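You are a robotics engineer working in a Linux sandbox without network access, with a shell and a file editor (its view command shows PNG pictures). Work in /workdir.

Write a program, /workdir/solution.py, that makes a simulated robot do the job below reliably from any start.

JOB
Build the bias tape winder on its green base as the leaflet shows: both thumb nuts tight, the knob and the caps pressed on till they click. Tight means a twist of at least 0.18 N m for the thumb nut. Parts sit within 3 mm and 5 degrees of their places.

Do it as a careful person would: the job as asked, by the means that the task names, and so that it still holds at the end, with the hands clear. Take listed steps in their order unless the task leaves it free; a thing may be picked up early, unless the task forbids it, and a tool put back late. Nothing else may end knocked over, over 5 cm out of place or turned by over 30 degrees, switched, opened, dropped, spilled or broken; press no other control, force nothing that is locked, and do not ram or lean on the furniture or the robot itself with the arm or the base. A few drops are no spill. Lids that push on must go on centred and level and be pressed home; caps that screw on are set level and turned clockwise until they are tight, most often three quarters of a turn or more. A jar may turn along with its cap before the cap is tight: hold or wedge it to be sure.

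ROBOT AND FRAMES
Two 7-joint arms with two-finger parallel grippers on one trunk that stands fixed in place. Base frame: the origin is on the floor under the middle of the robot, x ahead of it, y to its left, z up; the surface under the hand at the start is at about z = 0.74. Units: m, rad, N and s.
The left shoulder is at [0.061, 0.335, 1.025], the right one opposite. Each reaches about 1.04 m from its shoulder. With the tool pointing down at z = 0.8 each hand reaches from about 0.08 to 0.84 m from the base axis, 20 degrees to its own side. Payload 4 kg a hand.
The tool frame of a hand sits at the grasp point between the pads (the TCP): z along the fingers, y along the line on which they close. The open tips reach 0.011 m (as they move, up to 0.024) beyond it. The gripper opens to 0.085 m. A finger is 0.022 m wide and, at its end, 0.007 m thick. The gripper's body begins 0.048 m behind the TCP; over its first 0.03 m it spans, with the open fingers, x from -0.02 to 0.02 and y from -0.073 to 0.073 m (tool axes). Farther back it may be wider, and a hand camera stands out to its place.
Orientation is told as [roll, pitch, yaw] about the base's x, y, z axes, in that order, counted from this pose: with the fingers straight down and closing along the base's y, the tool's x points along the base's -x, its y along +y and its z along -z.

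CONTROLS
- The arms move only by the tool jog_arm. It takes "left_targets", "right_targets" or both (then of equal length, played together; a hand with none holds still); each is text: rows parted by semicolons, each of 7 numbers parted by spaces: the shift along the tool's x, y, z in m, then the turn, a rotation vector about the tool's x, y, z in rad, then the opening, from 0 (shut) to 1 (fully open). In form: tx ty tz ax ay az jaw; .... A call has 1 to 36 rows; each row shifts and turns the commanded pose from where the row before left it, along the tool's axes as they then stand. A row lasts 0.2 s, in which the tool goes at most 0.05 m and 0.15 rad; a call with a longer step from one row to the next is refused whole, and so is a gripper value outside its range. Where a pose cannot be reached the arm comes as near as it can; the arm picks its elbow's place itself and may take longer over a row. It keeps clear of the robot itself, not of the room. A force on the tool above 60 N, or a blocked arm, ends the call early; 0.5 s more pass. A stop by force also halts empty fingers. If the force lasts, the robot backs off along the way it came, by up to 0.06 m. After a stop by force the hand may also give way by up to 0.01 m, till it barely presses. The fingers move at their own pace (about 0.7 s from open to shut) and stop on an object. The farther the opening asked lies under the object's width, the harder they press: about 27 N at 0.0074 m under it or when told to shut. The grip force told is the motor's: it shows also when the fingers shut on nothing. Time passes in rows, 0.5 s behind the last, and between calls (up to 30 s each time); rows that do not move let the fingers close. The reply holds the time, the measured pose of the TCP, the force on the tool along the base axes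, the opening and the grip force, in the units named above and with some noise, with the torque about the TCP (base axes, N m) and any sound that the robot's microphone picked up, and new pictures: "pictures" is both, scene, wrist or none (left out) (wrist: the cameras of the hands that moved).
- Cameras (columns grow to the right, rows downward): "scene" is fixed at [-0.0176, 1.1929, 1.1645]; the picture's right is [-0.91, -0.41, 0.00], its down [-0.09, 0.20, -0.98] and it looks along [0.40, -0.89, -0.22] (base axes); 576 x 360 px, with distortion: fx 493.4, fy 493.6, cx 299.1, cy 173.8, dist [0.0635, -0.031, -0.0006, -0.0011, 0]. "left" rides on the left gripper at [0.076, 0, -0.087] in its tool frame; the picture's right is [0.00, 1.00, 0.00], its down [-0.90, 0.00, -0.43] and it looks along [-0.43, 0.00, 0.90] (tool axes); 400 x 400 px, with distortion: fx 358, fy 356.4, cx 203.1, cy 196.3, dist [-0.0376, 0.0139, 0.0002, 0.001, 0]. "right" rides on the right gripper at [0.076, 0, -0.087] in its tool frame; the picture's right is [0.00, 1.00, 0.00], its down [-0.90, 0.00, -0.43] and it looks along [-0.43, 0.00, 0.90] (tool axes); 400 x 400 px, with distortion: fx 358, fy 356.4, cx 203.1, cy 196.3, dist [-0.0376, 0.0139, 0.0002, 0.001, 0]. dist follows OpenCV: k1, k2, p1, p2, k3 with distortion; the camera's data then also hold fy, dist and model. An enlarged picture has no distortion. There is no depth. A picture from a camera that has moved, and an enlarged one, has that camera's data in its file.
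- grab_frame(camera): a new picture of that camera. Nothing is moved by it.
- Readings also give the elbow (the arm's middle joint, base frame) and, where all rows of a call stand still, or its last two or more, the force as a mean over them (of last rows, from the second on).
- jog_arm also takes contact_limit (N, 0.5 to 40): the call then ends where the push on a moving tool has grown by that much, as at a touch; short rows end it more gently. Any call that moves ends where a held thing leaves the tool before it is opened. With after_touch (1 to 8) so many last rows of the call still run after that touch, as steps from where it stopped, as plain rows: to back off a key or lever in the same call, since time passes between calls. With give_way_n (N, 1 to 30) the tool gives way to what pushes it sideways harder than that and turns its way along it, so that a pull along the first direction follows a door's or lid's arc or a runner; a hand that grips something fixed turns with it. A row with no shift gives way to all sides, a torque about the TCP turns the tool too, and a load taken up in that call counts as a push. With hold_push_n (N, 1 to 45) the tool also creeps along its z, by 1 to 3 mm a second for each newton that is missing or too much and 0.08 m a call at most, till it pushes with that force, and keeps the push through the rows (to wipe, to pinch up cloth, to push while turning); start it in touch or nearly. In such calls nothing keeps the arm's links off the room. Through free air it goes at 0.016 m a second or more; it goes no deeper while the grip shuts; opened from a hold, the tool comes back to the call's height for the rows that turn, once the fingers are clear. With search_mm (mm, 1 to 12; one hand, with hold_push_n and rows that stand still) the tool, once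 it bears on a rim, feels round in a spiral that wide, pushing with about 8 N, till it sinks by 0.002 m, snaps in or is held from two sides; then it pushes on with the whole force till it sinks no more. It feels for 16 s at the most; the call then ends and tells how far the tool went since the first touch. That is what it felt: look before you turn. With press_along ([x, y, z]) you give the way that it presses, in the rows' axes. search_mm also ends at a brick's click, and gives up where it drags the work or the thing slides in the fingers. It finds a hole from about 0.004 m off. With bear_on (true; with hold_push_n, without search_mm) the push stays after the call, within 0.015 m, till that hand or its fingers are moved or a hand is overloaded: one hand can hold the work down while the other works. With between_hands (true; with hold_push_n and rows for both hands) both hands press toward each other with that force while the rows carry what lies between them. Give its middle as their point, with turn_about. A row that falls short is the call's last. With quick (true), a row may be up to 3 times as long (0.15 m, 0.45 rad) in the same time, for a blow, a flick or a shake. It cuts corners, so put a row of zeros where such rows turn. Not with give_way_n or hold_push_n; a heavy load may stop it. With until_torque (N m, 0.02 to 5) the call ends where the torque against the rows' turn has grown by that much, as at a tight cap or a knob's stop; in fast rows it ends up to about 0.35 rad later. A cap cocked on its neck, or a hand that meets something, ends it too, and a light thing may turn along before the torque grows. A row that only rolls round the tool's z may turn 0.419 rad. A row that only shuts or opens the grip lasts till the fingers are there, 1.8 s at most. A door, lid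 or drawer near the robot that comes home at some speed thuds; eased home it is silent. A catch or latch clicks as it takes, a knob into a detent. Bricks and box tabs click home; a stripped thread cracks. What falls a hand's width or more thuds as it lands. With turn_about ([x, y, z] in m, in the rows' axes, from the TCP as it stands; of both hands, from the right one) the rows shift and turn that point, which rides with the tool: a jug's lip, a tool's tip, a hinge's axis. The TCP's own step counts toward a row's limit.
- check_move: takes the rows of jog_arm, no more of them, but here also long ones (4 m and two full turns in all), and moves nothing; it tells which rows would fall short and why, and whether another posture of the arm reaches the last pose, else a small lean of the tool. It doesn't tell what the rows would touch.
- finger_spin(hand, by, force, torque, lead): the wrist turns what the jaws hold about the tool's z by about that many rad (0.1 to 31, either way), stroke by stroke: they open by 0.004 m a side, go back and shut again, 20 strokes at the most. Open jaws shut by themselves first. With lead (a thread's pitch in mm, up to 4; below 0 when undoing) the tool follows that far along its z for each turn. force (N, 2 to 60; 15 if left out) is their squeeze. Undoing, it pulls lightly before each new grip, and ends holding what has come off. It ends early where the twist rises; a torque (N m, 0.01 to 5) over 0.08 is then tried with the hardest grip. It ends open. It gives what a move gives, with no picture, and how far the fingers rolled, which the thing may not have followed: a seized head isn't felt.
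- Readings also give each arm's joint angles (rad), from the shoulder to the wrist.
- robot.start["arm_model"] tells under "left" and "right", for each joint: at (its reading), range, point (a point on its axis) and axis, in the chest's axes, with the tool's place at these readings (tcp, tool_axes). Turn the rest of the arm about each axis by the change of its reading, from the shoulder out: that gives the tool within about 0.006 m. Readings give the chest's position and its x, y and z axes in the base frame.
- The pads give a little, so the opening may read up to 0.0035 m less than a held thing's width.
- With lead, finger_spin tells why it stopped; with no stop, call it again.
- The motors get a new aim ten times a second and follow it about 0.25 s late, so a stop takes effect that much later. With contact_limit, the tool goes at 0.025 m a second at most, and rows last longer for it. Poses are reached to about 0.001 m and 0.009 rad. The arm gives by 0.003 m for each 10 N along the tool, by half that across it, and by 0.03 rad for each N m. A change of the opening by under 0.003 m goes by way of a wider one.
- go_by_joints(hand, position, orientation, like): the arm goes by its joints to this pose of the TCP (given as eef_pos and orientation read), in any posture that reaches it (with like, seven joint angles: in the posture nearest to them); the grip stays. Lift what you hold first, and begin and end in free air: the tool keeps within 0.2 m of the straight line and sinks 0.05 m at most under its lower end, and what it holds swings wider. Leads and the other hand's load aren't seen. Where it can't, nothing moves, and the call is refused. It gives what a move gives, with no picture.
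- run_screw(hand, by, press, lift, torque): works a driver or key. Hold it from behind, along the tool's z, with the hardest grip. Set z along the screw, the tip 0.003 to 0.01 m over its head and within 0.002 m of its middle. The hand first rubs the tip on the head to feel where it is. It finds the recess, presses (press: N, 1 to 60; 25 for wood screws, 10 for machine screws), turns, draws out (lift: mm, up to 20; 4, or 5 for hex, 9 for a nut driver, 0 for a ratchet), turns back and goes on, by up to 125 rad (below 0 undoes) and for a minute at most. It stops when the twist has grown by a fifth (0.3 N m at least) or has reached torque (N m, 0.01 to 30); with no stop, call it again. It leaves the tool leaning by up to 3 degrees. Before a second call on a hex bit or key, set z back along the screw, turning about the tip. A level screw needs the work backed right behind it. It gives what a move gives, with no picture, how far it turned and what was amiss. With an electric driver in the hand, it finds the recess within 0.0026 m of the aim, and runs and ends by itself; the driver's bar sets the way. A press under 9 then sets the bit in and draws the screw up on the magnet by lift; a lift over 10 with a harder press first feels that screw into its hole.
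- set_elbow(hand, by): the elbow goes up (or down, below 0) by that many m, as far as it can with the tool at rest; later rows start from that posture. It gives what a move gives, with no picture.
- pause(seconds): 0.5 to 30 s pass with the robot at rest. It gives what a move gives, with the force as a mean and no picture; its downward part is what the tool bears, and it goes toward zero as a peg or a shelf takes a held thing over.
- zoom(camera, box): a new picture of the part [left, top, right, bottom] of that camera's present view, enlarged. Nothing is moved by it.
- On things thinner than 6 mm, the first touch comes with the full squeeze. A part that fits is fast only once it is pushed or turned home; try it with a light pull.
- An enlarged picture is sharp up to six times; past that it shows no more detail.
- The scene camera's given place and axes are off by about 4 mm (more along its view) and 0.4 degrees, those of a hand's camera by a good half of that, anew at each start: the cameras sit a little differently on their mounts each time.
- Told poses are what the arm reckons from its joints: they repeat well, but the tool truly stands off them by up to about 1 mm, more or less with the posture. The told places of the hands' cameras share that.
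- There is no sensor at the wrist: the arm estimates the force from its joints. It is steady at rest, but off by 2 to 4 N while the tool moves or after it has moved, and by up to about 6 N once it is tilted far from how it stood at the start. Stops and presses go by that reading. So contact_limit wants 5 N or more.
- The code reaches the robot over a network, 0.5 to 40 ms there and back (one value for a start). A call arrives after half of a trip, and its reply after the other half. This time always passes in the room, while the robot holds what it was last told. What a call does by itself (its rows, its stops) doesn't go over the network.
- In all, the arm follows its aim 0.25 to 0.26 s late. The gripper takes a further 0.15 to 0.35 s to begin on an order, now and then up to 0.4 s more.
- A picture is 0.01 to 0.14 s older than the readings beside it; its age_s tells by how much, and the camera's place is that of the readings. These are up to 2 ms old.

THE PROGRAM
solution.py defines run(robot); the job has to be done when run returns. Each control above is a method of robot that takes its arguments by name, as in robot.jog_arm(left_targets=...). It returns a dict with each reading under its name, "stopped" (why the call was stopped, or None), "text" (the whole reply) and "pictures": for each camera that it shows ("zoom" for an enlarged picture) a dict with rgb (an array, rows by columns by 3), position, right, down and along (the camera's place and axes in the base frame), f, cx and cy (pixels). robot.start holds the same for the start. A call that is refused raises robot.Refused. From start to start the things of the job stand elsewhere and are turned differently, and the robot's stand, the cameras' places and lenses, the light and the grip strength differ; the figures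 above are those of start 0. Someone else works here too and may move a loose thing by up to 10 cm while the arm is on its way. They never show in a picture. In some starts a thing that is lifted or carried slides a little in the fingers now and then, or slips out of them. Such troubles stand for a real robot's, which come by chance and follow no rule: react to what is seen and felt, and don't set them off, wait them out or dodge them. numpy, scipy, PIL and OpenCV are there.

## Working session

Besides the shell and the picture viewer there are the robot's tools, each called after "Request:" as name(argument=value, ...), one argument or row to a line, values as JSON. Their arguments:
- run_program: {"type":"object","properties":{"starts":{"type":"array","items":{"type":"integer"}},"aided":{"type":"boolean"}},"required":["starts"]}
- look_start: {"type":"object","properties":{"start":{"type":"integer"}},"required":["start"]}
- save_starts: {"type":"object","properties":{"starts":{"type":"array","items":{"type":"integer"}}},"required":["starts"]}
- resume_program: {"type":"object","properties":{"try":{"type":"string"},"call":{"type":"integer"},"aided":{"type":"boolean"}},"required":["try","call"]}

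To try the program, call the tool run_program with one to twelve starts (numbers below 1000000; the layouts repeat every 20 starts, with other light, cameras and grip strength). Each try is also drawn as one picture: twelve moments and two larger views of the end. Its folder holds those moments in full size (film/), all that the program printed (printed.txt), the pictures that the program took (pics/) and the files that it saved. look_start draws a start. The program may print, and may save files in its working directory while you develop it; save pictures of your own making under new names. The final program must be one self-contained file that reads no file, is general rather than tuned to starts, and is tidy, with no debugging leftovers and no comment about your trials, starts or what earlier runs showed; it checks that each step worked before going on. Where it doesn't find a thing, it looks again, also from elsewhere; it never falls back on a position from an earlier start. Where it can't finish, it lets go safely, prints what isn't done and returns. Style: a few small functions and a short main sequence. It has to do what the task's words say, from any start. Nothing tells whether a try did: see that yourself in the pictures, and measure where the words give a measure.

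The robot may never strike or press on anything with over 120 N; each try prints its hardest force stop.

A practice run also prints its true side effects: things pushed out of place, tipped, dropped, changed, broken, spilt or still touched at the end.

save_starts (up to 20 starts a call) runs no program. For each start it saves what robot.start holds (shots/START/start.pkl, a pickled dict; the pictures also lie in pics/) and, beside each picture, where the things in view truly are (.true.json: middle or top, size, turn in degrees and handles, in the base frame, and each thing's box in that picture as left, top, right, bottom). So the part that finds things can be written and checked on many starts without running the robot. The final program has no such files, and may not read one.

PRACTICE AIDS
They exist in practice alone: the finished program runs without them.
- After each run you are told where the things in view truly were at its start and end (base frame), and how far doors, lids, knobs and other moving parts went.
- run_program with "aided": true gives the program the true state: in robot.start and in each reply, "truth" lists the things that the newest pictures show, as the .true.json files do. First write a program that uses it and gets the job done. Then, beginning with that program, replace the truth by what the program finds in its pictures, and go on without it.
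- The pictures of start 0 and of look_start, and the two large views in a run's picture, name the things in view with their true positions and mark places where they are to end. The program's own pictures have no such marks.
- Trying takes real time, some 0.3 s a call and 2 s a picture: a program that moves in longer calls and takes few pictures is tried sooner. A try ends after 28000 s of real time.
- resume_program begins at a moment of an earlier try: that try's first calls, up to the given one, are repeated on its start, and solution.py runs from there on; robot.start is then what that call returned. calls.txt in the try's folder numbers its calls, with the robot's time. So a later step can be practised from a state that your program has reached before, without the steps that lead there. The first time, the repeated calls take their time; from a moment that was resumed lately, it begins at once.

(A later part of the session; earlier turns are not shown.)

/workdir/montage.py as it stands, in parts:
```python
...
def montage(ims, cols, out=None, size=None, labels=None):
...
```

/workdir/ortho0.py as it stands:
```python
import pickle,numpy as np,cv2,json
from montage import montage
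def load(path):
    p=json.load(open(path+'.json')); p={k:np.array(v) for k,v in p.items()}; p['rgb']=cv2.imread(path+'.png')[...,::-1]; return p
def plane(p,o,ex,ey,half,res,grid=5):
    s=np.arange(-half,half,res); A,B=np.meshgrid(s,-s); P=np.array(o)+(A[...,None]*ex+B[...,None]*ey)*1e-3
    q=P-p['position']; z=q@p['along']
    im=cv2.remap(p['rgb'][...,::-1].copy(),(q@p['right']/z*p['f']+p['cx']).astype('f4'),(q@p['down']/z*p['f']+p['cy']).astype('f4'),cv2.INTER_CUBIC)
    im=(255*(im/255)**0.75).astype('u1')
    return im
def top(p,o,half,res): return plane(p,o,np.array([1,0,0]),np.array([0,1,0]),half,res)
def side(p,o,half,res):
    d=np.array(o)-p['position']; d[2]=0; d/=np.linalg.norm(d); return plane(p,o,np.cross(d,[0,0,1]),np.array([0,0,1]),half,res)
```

```bash
cd /workdir && ls && cat src/p0_head.py src/p1_shapes.py
```

```text
ba0.py
dev.py
hooks.py
lib0.py
m8.pkl
montage.py
ortho0.py
pics
runs
shots
solution.py
src
start0
t1.py
t2.py
t3.py
t4.py
t5.py
v
"""Builds the bias tape winder on its green base, in the order of the leaflet.

Every part has a small shape model. Fitting its edges to the hand cameras' pictures tells
where it lies, how it sits in the fingers and whether it has gone to its place.
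Poses are 4 x 4 matrices. Lengths are in m, except in the shape tables, which are in mm.
"""
from dataclasses import dataclass
from itertools import product

import cv2
import numpy as np
from numpy.linalg import inv, norm
from scipy.spatial.transform import Rotation

MM = 0.001
TURN = 2 * np.pi
TABLE_Z = 0.74


class Trouble(Exception):
    """A step did not work out."""


# ---------------------------------------------------------------- poses

def pose(x=0.0, y=0.0, z=0.0, roll=0.0, pitch=0.0, yaw=0.0):
    matrix = np.eye(4)
    matrix[:3, :3] = Rotation.from_euler("xyz", [roll, pitch, yaw]).as_matrix()
    matrix[:3, 3] = x, y, z
    return matrix


def apply(matrix, points):
    return np.asarray(points, float) @ matrix[:3, :3].T + matrix[:3, 3]


def nudged(matrix, shift=(0, 0, 0), turn=(0, 0, 0)):
    """The pose shifted, and turned about its own origin, both along the outer axes."""
    result = matrix.copy()
    result[:3, :3] = Rotation.from_rotvec(turn).as_matrix() @ matrix[:3, :3]
    result[:3, 3] += shift
    return result


def raised(matrix, by):
    return nudged(matrix, (0, 0, by))


def yaw_of(matrix):
    return np.arctan2(matrix[1, 0], matrix[0, 0])


def tilt_of(matrix):
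    return np.arccos(np.clip(matrix[2, 2], -1, 1))


def turn_of(matrix):
    return Rotation.from_matrix(matrix[:3, :3]).as_rotvec()


def apart(a, b):
    return norm(a[:3, 3] - b[:3, 3])


def wrapped(angle, period=TURN):
    return (angle + period / 2) % period - period / 2


def unit(vectors):
    return vectors / (norm(vectors, axis=-1, keepdims=True) + 1e-12)


# ---------------------------------------------------------------- shapes

def polygon(corners):
    angles = np.arange(corners) * TURN / corners
    return np.c_[np.cos(angles), np.sin(angles)]


def toothed(teeth):
    """The outline of a module 3 gear with a tooth on its x axis."""
    flank = np.array([-3.7 - 2.3j, -1.6 - 2.05j, 0 - 1.85j, 2.4 - 0.8j]) + 1.5 * teeth
    rim = np.outer(np.exp(1j * TURN * np.arange(teeth) / teeth), np.r_[flank, flank[::-1].conj()]).ravel()
    return np.c_[rim.real, rim.imag]


def link(x0, radius0, x1, radius1):
    """The outline round two discs on the x axis."""
    ends = np.r_[polygon(16) * radius0 + (x0, 0), polygon(16) * radius1 + (x1, 0)]
    return cv2.convexHull(ends.astype(np.float32))[:, 0].astype(float)


def spread(loop, count):
    """Evenly spaced points on a closed line, and the line's direction at each."""
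    sides = np.roll(loop, -1, axis=0) - loop
    starts = np.r_[0, np.cumsum(norm(sides, axis=1))]
    way = (np.arange(count) + 0.5) * starts[-1] / count
    side = np.searchsorted(starts, way) - 1
    along = unit(sides[side])
    return loop[side] + along * (way - starts[side])[:, None], along


class Loft:
    """A solid or a hole: an outline that is scaled by a profile of (scale, z), from the foot up."""

    def __init__(self, outline, profile, at=(0, 0), hole=False):
        self.scales, self.heights = np.array(profile, float).T * MM
        self.at, self.hole = np.array(at) * MM, hole
        self.rings = np.array([np.c_[outline * scale + self.at, np.full(len(outline), z)]
                               for scale, z in zip(self.scales, self.heights)])
        self.low, self.high = self.rings.min((0, 1)) - MM, self.rings.max((0, 1)) + MM
        rim = spread(outline, 2000)[0]
        self.radii = np.interp(np.linspace(-np.pi, np.pi, 1441), np.arctan2(rim[:, 1], rim[:, 0]),
                               norm(rim, axis=1), period=TURN)

    def holds(self, points, margin):
        """Which points lie more than margin inside."""
        result = np.all((points > self.low) & (points < self.high), axis=-1)
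        flat, z = points[result][:, :2] - self.at, points[result][:, 2]
        scales = [np.interp(z + side * margin, self.heights, self.scales, -1, -1) for side in (-1, 1)]
        scale = np.minimum(*scales) if margin > 0 else np.maximum(*scales)
        radius = self.radii[np.rint(np.arctan2(flat[:, 1], flat[:, 0]) * 1440 / TURN).astype(int) + 720]
        result[result] = norm(flat, axis=1) < radius * scale - margin
        return result

    def rims(self):
        for ring in self.rings:
            length = norm(np.roll(ring, 1, axis=0) - ring, axis=1).sum()
            yield spread(ring, int(np.clip(length / (1.5 * MM), 20, 201)))

    def flanks(self, eye):
        """Points and directions on the lines where the side turns away from the eye."""
        for foot, top in zip(self.rings, self.rings[1:]):
            count = int((top[0, 2] - foot[0, 2]) / (1.5 * MM))
            facing = (np.cross(np.roll(foot, -1, axis=0) - foot, top - foot) * (eye - foot)).sum(1) > 0
            for i in np.flatnonzero(facing != np.roll(facing, 1)) if count else ():
                steps = (np.arange(count)[:, None] + 0.5) / count
                yield foot[i] + steps * (top[i] - foot[i]), np.tile(unit(top[i] - foot[i]), (count, 1))


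class Shape:
    """Solids less holes. A part's origin is in the middle of its foot."""

    RAY = np.r_[np.geomspace(0.6, 30, 30), np.arange(34, 130, 4)] * MM

    def __init__(self, *lofts):
        self.lofts = sorted(lofts, key=lambda loft: loft.hole)
        self.rims = [rim for loft in lofts for rim in loft.rims()]
        self.corners = np.concatenate([points for points, _ in self.rims])
        self.low, self.high = self.corners.min(0), self.corners.max(0)
        self.middle, self.size = (self.low + self.high) / 2, self.high - self.low
        self.radius = norm(self.corners - self.middle, axis=1).max()
        grid = np.random.default_rng(0).uniform(self.low, self.high, (3000, 3))
        self.body = grid[self.holds(grid, 0.5 * MM)][:300]

    def holds(self, points, margin=0.2 * MM):
        inside = np.zeros(points.shape[:-1], bool)
        for loft in self.lofts:
            inside = inside & ~loft.holds(points, -margin) if loft.hole else inside | loft.holds(points, margin)
        return inside

    def hides(self, points, eye):
        rays = points[:, None] + unit(eye - points)[:, None] * self.RAY[:, None]
        return self.holds(rays).any(1)

    def edges(self, eye):
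        """Points and directions on the edges that the eye sees."""
        lines = self.rims + [line for loft in self.lofts for line in loft.flanks(eye)]
        points, along = map(np.concatenate, zip(*lines))
        seen = ~self.hides(points, eye) & ~self.holds(points)
        return points[seen], along[seen]


ROUND = polygon(48)
SQUARE = np.array([(1, 1), (-1, 1), (-1, -1), (1, -1)], float)


def turned(*profile, at=(0, 0)):
    return Loft(ROUND, profile, at)


def bore(radius, top, chamfer=0.0, at=(0, 0), outline=ROUND):
    mouth = [(radius, top - chamfer)] if chamfer else []
    return Loft(outline, [(radius, 0), *mouth, (radius + chamfer, top)], at, hole=True)


def gear(teeth, *hub):
    return Shape(Loft(toothed(teeth), [(1, 0), (1, 10)]), *hub)


def pin(radius, top, at, foot=0):
    return turned((radius, foot), (radius, top - 1.5), (radius - 1, top), at=at)


SQUARE_HUB = turned((11.9, 10), (11.9, 32.6)), Loft(SQUARE, [(8.3, 33), (8.3, 43.5), (6.8, 45)]), bore(5.25, 45)
STUDS, SHAFTS, POST = [(-142, 0), (142, 0)], [(-67.8, 0), (8.1, 0), (60.1, 0)], (107.1, -44)
CRANK_PIN = (44, 0)

BASE = Shape(Loft(SQUARE * (167, 55.6), [(1, -13), (1, -1.2)], at=(0, -6)),
             *[pin(3.9, 55.3, at) for at in STUDS], *map(pin, (4.95, 4.95, 4.95), (67.3, 45.3, 99.3), SHAFTS),
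             turned((6.9, 0), (6.9, 40.5), at=POST), pin(3, 76.2, POST, foot=41),
             *[turned((3.95, 0), (3.95, 1.6), at=at) for at in product((-155.2, 155.2), (-50, 38))])
SHAPES = {
    "thrust collar": Shape(turned((10, 0.5), (10, 9.5), (9.5, 10)), bore(5.35, 10, 0.65)),
    "large gear": gear(28, *SQUARE_HUB),
    "idler gear": gear(22, turned((11.9, 10), (11.9, 21.6), (11.5, 22)), bore(5.25, 22)),
    "small gear": gear(12, *SQUARE_HUB),
    "bridge pillar": Shape(turned((9, 0.4), (9, 32.6), (8.6, 33)), bore(4.35, 33, 0.65)),
    "bridge plate": Shape(Loft(link(-138.5, 19, 138.5, 19), [(1, 0), (1, 8)]),
                          *[bore(radius, 8, at=at) for radius, at in zip((4.5, 4.5, 12.5, 6, 12.5), STUDS + SHAFTS)]),
    "thumb nut": Shape(turned((8, 0), (8, 6), (13.8, 6), (13.8, 15.2), (13, 16)), bore(4.1, 16, 0.8)),
    "guide roller": Shape(turned((9.5, 0), (9.5, 2.9), (8, 4.7), (8, 27.3), (9.5, 29.1), (9.5, 32)), bore(3.3, 32, 0.5)),
    "crank arm": Shape(Loft(link(0, 17, 44, 10), [(1, 0), (1, 12.8)]), bore(8.7, 12.8, outline=SQUARE),
                       pin(3.95, 33, CRANK_PIN, foot=12.8)),
    "lower reel flange": Shape(turned((45, 0), (45, 3.5), (16.4, 3.5), (16.4, 14.5), (14.9, 16)),
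                               bore(8.7, 16, outline=SQUARE)),
    "reel core": Shape(turned((20.3, 0.4), (20.3, 24.6), (19.9, 25)), bore(16.9, 25, 0.65)),
    "upper reel flange": Shape(turned((45, 0), (45, 3.5), (11, 3.5), (11, 15.5), (10.5, 16)), bore(5.3, 16, 0.5)),
    "knob": Shape(turned((8.8, 0), (11.2, 5), (11.2, 30.1), (8.8, 35))),
    "cap": Shape(turned((10, 0), (10.9, 1.2), (10.9, 12), (7.9, 16))),
}
```

```bash
cd /workdir && cat src/p2_vision.py src/p3_arm.py
```

```text
# ---------------------------------------------------------------- pictures

class View:
    """An enlarged picture, the pose of its camera, and the (shape, pose) of what may block it."""

    def __init__(self, picture, told, mount, screens=()):
        self.told, self.camera, self.screens = told, told @ mount, list(screens)
        self.f, self.centre = picture["f"], np.array([picture["cx"], picture["cy"]])
        self.rgb = picture["rgb"]
        self.tones, self.grains = np.log(self.rgb.astype(np.float32) + 20), {}

    def pixels(self, points):
        local = apply(inv(self.camera), points)
        return local[..., :2] / np.maximum(local[..., 2:], 0.01) * self.f + self.centre

    def pixel_size(self, point):
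        return apply(inv(self.camera), point)[2] / self.f

    @staticmethod
    def sample(image, pixels):
        return cv2.remap(image, pixels.astype(np.float32), None, cv2.INTER_LINEAR, borderMode=cv2.BORDER_REPLICATE)

    def sees(self, points):
        pixels = self.pixels(points)
        seen = np.all((pixels > 2) & (pixels < np.array(self.rgb.shape[1::-1]) - 3), axis=1)
        for shape, place in self.screens:
            back = inv(place)
            seen[seen] = ~shape.hides(apply(back, points[seen]), apply(back, self.camera[:3, 3]))
        return seen

    def edges(self, shape, place):
        """The shape's edge points in view, with the directions along and across each edge."""
        eye = self.camera[:3, 3]
        points, along = shape.edges(apply(inv(place), eye))
        points, along = apply(place, points), along @ place[:3, :3].T
        seen = self.sees(points)
        return points[seen], along[seen], unit(np.cross(along, points - eye))[seen]

    def grain(self, blur):
        """The edge in each pixel, as a vector at twice its angle, in units of the picture's noise."""
        blur = round(max(blur, 0.8), 1)
        if blur not in self.grains:
            tones = cv2.GaussianBlur(self.tones, (0, 0), blur)
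            dx, dy = cv2.Scharr(tones, -1, 1, 0), cv2.Scharr(tones, -1, 0, 1)
            parts = [cv2.transform(part, np.ones((1, 3))) for part in (dx * dx - dy * dy, 2 * dx * dy)]
            self.grains[blur] = cv2.merge(parts) / (np.median(cv2.magnitude(*parts)[::3, ::3]) + 1e-6)
        return self.grains[blur]

    def normals(self, points, along):
        """The directions that the grain has on edges that run along these lines."""
        way = unit(self.pixels(points + along * 0.1 * MM) - self.pixels(points))
        return np.c_[way[:, 1] ** 2 - way[:, 0] ** 2, -2 * way[:, 0] * way[:, 1]][:, None]

    def edge_offsets(self, points, along, across, span):
        """How far across from each point the picture has an edge, and how clear it is (0 to 1)."""
        pixel = self.pixel_size(points.mean(0))
        span = max(span, 1.2 * pixel)
        offsets = np.linspace(-2.5, 2.5, 31) * span
        grain = self.sample(self.grain(span / pixel / 4), self.pixels(points[:, None] + across[:, None] * offsets[:, None]))
        slope = np.sqrt(np.maximum(3 * (grain * self.normals(points, along)).sum(2) - 2 * norm(grain, axis=2), 0))
        left, mid, right = slope[:, :-2], slope[:, 1:-1], slope[:, 2:]
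        clear = mid ** 2 / (mid ** 2 + 3 * mid + 30) * ((mid >= left) & (mid > right))
        best = np.arange(len(points)), np.argmax(clear * np.exp(-0.5 * (offsets[1:-1] / span) ** 2), axis=1)
        near = np.exp(-0.5 * ((offsets - offsets[1:-1][best[1], None]) / max(1.5 * pixel, span / 3)) ** 2) * slope ** 4
        return near @ offsets / (near.sum(1) + 1e-9), clear[best]

    def agreement(self, shape, place, shifts=np.zeros((1, 3)), tolerance=0.25 * MM):
        """How well the shape's edges show in the picture (0 to 1), for each shift of its pose."""
        points, along, _ = self.edges(shape, place)
        if len(points) < 12:
            return np.zeros(len(shifts))
        points, along = points[::len(points) // 250 + 1], along[::len(points) // 250 + 1]
        middle = points.mean(0)
        pixels = self.pixels(points)[:, None] + self.pixels(middle + shifts) - self.pixels(middle)
        grain = self.sample(self.grain(tolerance / self.pixel_size(middle)), pixels)
        size = cv2.magnitude(*cv2.split(grain))
        return (np.maximum(2 * (grain * self.normals(points, along)).sum(2) - size, 0) / (size + 20)).mean(0)


def search(view, shape, guesses, reach, pitch=0.7 * MM):
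    """The pose that agrees best with the view, among the guesses shifted level by up to reach."""
    steps = np.arange(-int(reach / pitch), int(reach / pitch) + 1) * pitch
    shifts = np.array([(x, y, 0) for x, y in product(steps, steps) if np.hypot(x, y) <= reach])
    scores = np.array([view.agreement(shape, guess, shifts, pitch * 0.6) for guess in guesses])
    guess, shift = np.unravel_index(scores.argmax(), scores.shape)
    return nudged(guesses[guess], shifts[shift])


def robust_step(rows, offsets, weights, span, drift, leeway):
    """The least-squares step that meets the offsets, ignoring outliers and staying within leeway."""
    step = np.zeros(len(leeway))
    for scale in (1.0, 0.6, 0.4, 0.4):
        trust = weights / (1 + ((offsets - rows @ step) / (span * scale)) ** 2) ** 2 / (0.5 * MM) ** 2
        step = np.linalg.solve((rows.T * trust) @ rows + np.diag(leeway ** -2.0),
                               (rows.T * trust) @ offsets - drift / leeway ** 2)
    return step


ON_LEVEL = np.array([0.01, 0.01, 1e-5, 1e-5, 1e-5, 0.2])


def fit(views, shape, guess, leeway=ON_LEVEL, spans=(1.5, 0.8, 0.4, 0.25)):
    """The pose near guess at which the shape's edges lie on those of the views."""
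    place = guess
    for span in np.array(spans) * MM:
        found = []
        for view in views:
            points, along, across = view.edges(shape, place)
            if len(points):
                rows = np.c_[across, np.cross(points - place[:3, 3], across)]
                found.append((rows, *view.edge_offsets(points, along, across, span)))
        if found:
            drift = np.r_[place[:3, 3] - guess[:3, 3], turn_of(place @ inv(guess))]
            step = robust_step(*map(np.concatenate, zip(*found)), span, drift, leeway)
            place = nudged(place, step[:3], step[3:])
    return place


def fit_mount(views, shape, place, spans=(2.5, 2, 1.5, 1, 0.7, 0.5, 0.4, 0.3)):
    """How the camera truly sits on its mount, and the pose of a shape seen from several sides."""
    mount = np.eye(4)
    leeway = np.r_[ON_LEVEL, [0.002] * 3, [0.004] * 3]
    for span in np.array(spans) * MM:
        found = []
        for view in views:
            view.camera = view.told @ mount
            points, along, across = view.edges(shape, place)
            axes, eye = view.told[:3, :3], view.camera[:3, 3]
            rows = np.c_[across, np.cross(points - place[:3, 3], across),
                         -across @ axes, -np.cross(points - eye, across) @ axes]
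            found.append((rows, *view.edge_offsets(points, along, across, span)))
        drift = np.r_[np.zeros(6), mount[:3, 3], turn_of(mount)]
        step = robust_step(*map(np.concatenate, zip(*found)), span, drift, leeway)
        place, mount = nudged(place, step[:3], step[3:6]), nudged(mount, step[6:9], step[9:])
    return mount, place


# ---------------------------------------------------------------- arms
# A hand's pose has its z up along the fingers and its x away from the camera.

FULL_GAP = 0.085
TO_TOOL = np.array([-1, 1, -1, -1, 1, -1])


def tip_depth(gap):
    """How far the fingertips reach beyond the TCP."""
    return 0.024 - 0.013 * (gap / FULL_GAP) ** 2.2


def block(x, y, z):
    """A box between the given limits (mm)."""
    return Loft(SQUARE * (np.ptp(x) / 2, np.ptp(y) / 2), [(1, z[0]), (1, z[1])], (np.mean(x), np.mean(y)))


def fingers(gap):
    inner, tip = gap / 2 / MM, -tip_depth(gap) / MM
    return [block((-width, width), side * (inner + np.array(across)), tip + np.array(up)) for side in (-1, 1)
            for width, across, up in ((11.5, (0, 8), (-0.5, 38)), (12, (3, 16), (14, 40)), (19, (5, 32), (34, 75)))]


class Arm:
    """One arm, with the pose that it was last told to take (aim) and its last readings."""

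    def __init__(self, robot, name):
        self.robot, self.name, self.side = robot, name, 1 if name == "left" else -1
        self.shoulder = np.array([0.061, 0.335 * self.side, 1.025])
        self.note(robot.start)
        self.lose_aim()
        self.opening = min(self.gap, FULL_GAP)
        self.lens = lens = (robot.start["pictures"].get(name) or robot.grab_frame(camera=name)["pictures"][name])
        axes = Rotation.from_matrix(np.c_[lens["right"], lens["down"], lens["along"]])
        self.camera, self.mount = inv(self.pose) @ pose(*lens["position"], *axes.as_euler("xyz")), np.eye(4)

    def note(self, reply):
        self.reply = reply
        self.pose = pose(*reply[f"{self.name}_eef_pos"], *reply[f"{self.name}_orientation"])
        self.gap = reply[f"{self.name}_finger_gap"]
        self.force = np.array(reply[f"{self.name}_force"])
        return reply

    def lose_aim(self):
        self.aim, self.rests = self.pose, 0

    def track_aim(self):
        """At rest in free air the pose scatters round the aim, so its running mean tells the aim."""
        self.rests = min(self.rests + 1, 5)
        self.aim = nudged(self.aim, (self.pose - self.aim)[:3, 3] / self.rests,
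                          turn_of(self.pose @ inv(self.aim)) / self.rests)

    def polar(self, hand):
        """Radius, bearing and height from the shoulder; roll, pitch and the wrist's turn from mid-range."""
        x, y, z = hand[:3, 3] - self.shoulder
        roll, pitch, yaw = Rotation.from_matrix(hand[:3, :3]).as_euler("xyz")
        return np.array([np.hypot(x, y), np.arctan2(y, x), z, roll, pitch,
                         wrapped(yaw - np.arctan2(y, x) - np.pi + 0.4 * self.side) - 0.4 * self.side])

    def from_polar(self, radius, bearing, z, roll, pitch, twist):
        return pose(*self.shoulder + (radius * np.cos(bearing), radius * np.sin(bearing), z),
                    roll, pitch, twist + bearing + np.pi)

    def rows(self, targets, step, turn=0.14):
        """Rows from the aim through the targets, on arcs round the shoulder."""
        way = [self.aim]
        for target in targets:
            start, end = self.polar(way[-1]), self.polar(target)
            change = end - start
            length = norm([change[0], change[1] * max(start[0], end[0]), change[2]])
            angle = norm(change[3:5]) + abs(change[1] + change[5])
            way += [self.from_polar(*p) for p in np.linspace(start, end, int(max(length / step, angle / turn)) + 2)[1:]]
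        moves = [inv(a) @ b for a, b in zip(way, way[1:])]
        return [np.r_[move[:3, 3], turn_of(move)] * TO_TOOL for move in moves]

    def targets(self, rows):
        text = "; ".join(" ".join(f"{value:.6f}" for value in (*row, self.opening / FULL_GAP)) for row in rows)
        return {f"{self.name}_targets": text}

    def jog(self, rows, **options):
        """Plays rows; tells whether they ran to their end."""
        for first in range(0, len(rows), 36):
            if self.note(self.robot.jog_arm(**self.targets(rows[first:first + 36]), **options))["stopped"]:
                self.lose_aim()
                return False
        return True

    def move(self, *targets, step=0.04, rest=0, **options):
        done = self.jog(self.rows(targets, step) + [np.zeros(6)] * rest, **options)
        if done:
            self.aim = targets[-1]
            if apart(self.pose, self.aim) > 0.006 or norm(turn_of(self.pose @ inv(self.aim))) > 0.04:
                self.lose_aim()
                return False
            if rest and norm(self.force) < 6:
                self.track_aim()
        return done

    def set_opening(self, gap):
        self.opening = np.clip(gap, 0, FULL_GAP)
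        self.jog([np.zeros(6)] * 2)

    def look(self, point=None, radius=1.0, screens=()):
        """An enlarged picture of the ball round point, or the whole picture."""
        lens, corner, half = self.lens, (0, 0), 200
        if point is not None:
            x, y, z = apply(inv(self.pose @ self.camera @ self.mount), point)
            half = int(np.clip(radius * lens["f"] / z, 34, 200))
            corner = np.clip(np.array([x, y]) / z * lens["f"] + (lens["cx"], lens["cy"]) - half, 0, 400 - 2 * half)
        left, top = map(int, corner)
        reply = self.robot.zoom(camera=self.name, box=[left, top, left + 2 * half, top + 2 * half])
        return View(reply["pictures"]["zoom"], self.pose @ self.camera, self.mount,
                    [(Shape(*fingers(self.gap)), self.pose), *screens])
```

```bash
cd /workdir && cat hooks.py dev.py montage.py; sed -n '/^def rough_base/,$p' solution.py; ls runs; ls shots/0 shots/0/pics
```

```text
# ---- development hooks
import pickle, time
np.set_printoptions(precision=2,suppress=True,linewidth=170)
LOG=[]; TAG=['']
def six(T): return np.r_[T[:3,3]*1e3,Rotation.from_matrix(T[:3,:3]).as_euler('xyz',degrees=True)]
_look=Arm.look
def look_(self,*a,**k):
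    v=_look(self,*a,**k)
    LOG.append(dict(tag=TAG[0],arm=self.name,pose=self.pose,gap=self.gap,mount=self.mount,told=v.told,f=v.f,c=v.centre,rgb=v.rgb,clock=self.reply['clock']))
    v.index=len(LOG)-1
    return v
Arm.look=look_
def pr(a,tag=''):
    o=a.reply; extra=[l for l in o['text'].split('\n') if not l.startswith(('left_','right_','clock','chest','left joints','right joints','stops so'))]
    print(tag,o['clock'],'err',six(a.pose)[:3]-six(a.aim)[:3],'z %.1f'%(a.pose[2,3]*1e3),'F',a.force,'gap',a.gap,o[a.name+'_finger_force'],extra or '')
def dump(): pickle.dump(LOG,open('log.pkl','wb'))
import glob,pickle,json,time,sys
for _f in sorted(glob.glob('/workdir/src/p*.py')): exec(compile(open(_f).read(),_f,'exec'))
from montage import montage
from ortho0 import load
np.set_printoptions(precision=2,suppress=True,linewidth=170)
def overlay(v,items,k=2,col=(0,255,0),gamma=0.8,flip=True):
    im=cv2.resize((255*(v.rgb[...,::-1]/255)**gamma).astype('u1'),None,fx=k,fy=k,interpolation=cv2.INTER_CUBIC)
    for sh,T in items:
        for u in (v.pixels(v.edges(sh,T)[0])+0.5)*k-0.5:
            if k>=2: cv2.circle(im,tuple(int(round(a*8)) for a in u),7,col,-1,cv2.LINE_AA,3)
            else: im[int(round(u[1])),int(round(u[0]))]=col
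    return im[::-1,::-1].copy() if flip else im
def six(T): return np.r_[T[:3,3]*1e3,Rotation.from_matrix(T[:3,:3]).as_euler('xyz',degrees=True)]
def mkview(l,mount=None,fing=True):
    t=l['told']; pic=dict(right=t[:3,0],down=t[:3,1],along=t[:3,2],position=t[:3,3],f=l['f'],cx=l['c'][0],cy=l['c'][1],rgb=l['rgb'])
    return View(pic,t,l['mount'] if mount is None else mount,[(Shape(*fingers(l['gap'])),l['pose'])] if fing else [])
def getlog(n): return pickle.load(open(glob.glob('/workdir/runs/%03d_*/log.pkl'%n)[0],'rb'))
def alllines(sh,eye):
    lines = sh.rims + [line for loft in sh.lofts for line in loft.flanks(eye)]
    return list(map(np.concatenate, zip(*lines)))
def shapefit(build,par,groups,spans=(1,0.7,0.5,0.4,0.3,0.25,0.2,0.2),sig=0.7):
    """groups: [views, guess, leeway]"""
    names=list(par); x0=np.array([par[k] for k in names],float)+0.0013; x=x0.copy(); T=[g[1] for g in groups]; n=len(x); G=len(groups)
    for span in np.array(spans)*MM:
        sh=build(**dict(zip(names,x))); shs=[build(**dict(zip(names,x+1e-4*e))) for e in np.eye(n)]; F=[]
        for gi,(views,_,_) in enumerate(groups):
            for v in views:
                eye=apply(inv(T[gi]),v.camera[:3,3]); p,a=alllines(sh,eye); P=apply(T[gi],p); A=a@T[gi][:3,:3].T
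                m=~sh.hides(p,eye)&~sh.holds(p)&v.sees(P)
                if not m.any(): continue
                ac=unit(np.cross(A,P-v.camera[:3,3]))[m]; rows=np.zeros((m.sum(),n+6*G))
                for k,s2 in enumerate(shs):
                    p2=alllines(s2,eye)[0]
                    if len(p2)==len(p): rows[:,k]=np.clip((((p2-p)@T[gi][:3,:3].T)[m]*ac).sum(1)/1e-7,-3,3)
                rows[:,n+6*gi:n+6*gi+6]=np.c_[ac,np.cross(P[m]-T[gi][:3,3],ac)]
                F.append((rows,*v.edge_offsets(P[m],A[m],ac,span)))
        drift=np.concatenate([(x-x0)*MM]+[np.r_[t[:3,3]-g[1][:3,3],turn_of(t@inv(g[1]))] for t,g in zip(T,groups)])
        st=robust_step(*map(np.concatenate,zip(*F)),span,drift,np.concatenate([np.full(n,sig*MM)]+[g[2] for g in groups]))
        x=x+st[:n]/MM; T=[nudged(t,st[n+6*i:n+6*i+3],st[n+6*i+3:n+6*i+6]) for i,t in enumerate(T)]
    print({k:round(float(v),2) for k,v in zip(names,x)})
    return build(**dict(zip(names,x))),T
import sys, cv2, numpy as np
def montage(ims, cols, out=None, size=None, labels=None):
    ims=[cv2.imread(i) if isinstance(i,str) else i for i in ims]
    if size: ims=[cv2.resize(i,(int(i.shape[1]*size/max(i.shape[:2])),int(i.shape[0]*size/max(i.shape[:2]))),interpolation=cv2.INTER_AREA if max(i.shape[:2])>size else cv2.INTER_CUBIC) for i in ims]
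    h=max(i.shape[0] for i in ims); w=max(i.shape[1] for i in ims)
    rows=(len(ims)+cols-1)//cols
    M=np.zeros((rows*h,cols*w,3),np.uint8)
    for k,i in enumerate(ims):
        r,c=divmod(k,cols); M[r*h:r*h+i.shape[0],c*w:c*w+i.shape[1]]=i
        if labels: cv2.putText(M,str(labels[k]),(c*w+3,r*h+14),0,0.45,(0,255,255),1)
    if out: cv2.imwrite(out,M)
    return M
if __name__=='__main__':
    import os
    montage(sys.argv[4:],int(sys.argv[2]),sys.argv[1],int(sys.argv[3]) or None,[os.path.basename(a)[:-4] for a in sys.argv[4:]])
def rough_base(robot):
    pts=[]
    for n in('left','right'):
        p=robot.start['pictures'][n]; r,g,b=cv2.split(cv2.blur(p['rgb'],(5,5)).astype(float))
        v,u=np.nonzero((g>1.12*r)&(g>1.03*b)&(g>35))
        d=p['along']+np.outer((u-p['cx'])/p['f'],p['right'])+np.outer((v-p['cy'])/p['f'],p['down'])
        pts.append(p['position']+d*((0.754-p['position'][2])/d[:,2:]))
    pts=np.concatenate(pts); pts=pts[pts[:,0]<0.66]
    return np.percentile(pts,[1,99],axis=0).mean(0)
def run(robot):
  try:
    L=Arm(robot,'left'); R=Arm(robot,'right'); bx,by,_=rough_base(robot); print(bx,by)
    def park(a): a.move(pose(0.42,by+0.45*a.side,1.03,yaw=a.side*1.6))
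    park(R)
    for a in (L,R):
        TAG[0]='survey'
        for dx,dy,yaw in ((0.2,0.17,1),(-0.06,0.17,1),(-0.06,-0.05,1),(0.13,-0.05,1)):
            a.move(pose(bx+dx,by+(dy+0.12)*a.side,0.99,pitch=0.25,yaw=a.side*np.pi/2),rest=1); a.look(); 
            if a.rests==0: pr(a)
        print(a.reply[a.name+'_joint angles'],a.reply['clock']); a.note(robot.set_elbow(hand=a.name,by=0.2)); print(a.reply[a.name+'_joint angles']); pr(a)
        TAG[0]='calib'
        for dy,yaw in ((0.0,0.0),(0.0,np.pi)):
            a.move(pose(bx,by+dy,0.93,yaw=yaw*a.side),rest=3); a.look()
        if a is L: park(a)
  finally: dump()
002_start0
003_start0
004_start2
005_start5
006_start5
007_start5
008_start5
009_start0
009_start10
009_start11
009_start12
009_start16
009_start18
009_start19
009_start2
009_start4
009_start7
009_start8
009_start9
shots/0:
pics
start.pkl

shots/0/pics:
000_left.json
000_left.png
000_left.true.json
000_right.json
000_right.png
000_right.true.json
000_scene.json
000_scene.png
000_scene.true.json
```

```bash
cd /workdir && cat > t6.py <<'E'
from dev import *
for s in (0,8):
    L=pickle.load(open(f'runs/009_start{s}/log.pkl','rb'))
    montage([l['rgb'][...,::-1].copy() for l in L],4,f'v/s{s}.png',labels=[l['arm']+l['tag'] for l in L])
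E
python t6.py; ls runs/009_start0 start0 start0/pics
```

```text
runs/009_start0:
calls.txt
film
film.png
log.pkl
pics
printed.txt
solution.py

start0:
pics

start0/pics:
000_left.json
000_left.png
000_right.json
000_right.png
000_scene.json
000_scene.png
```

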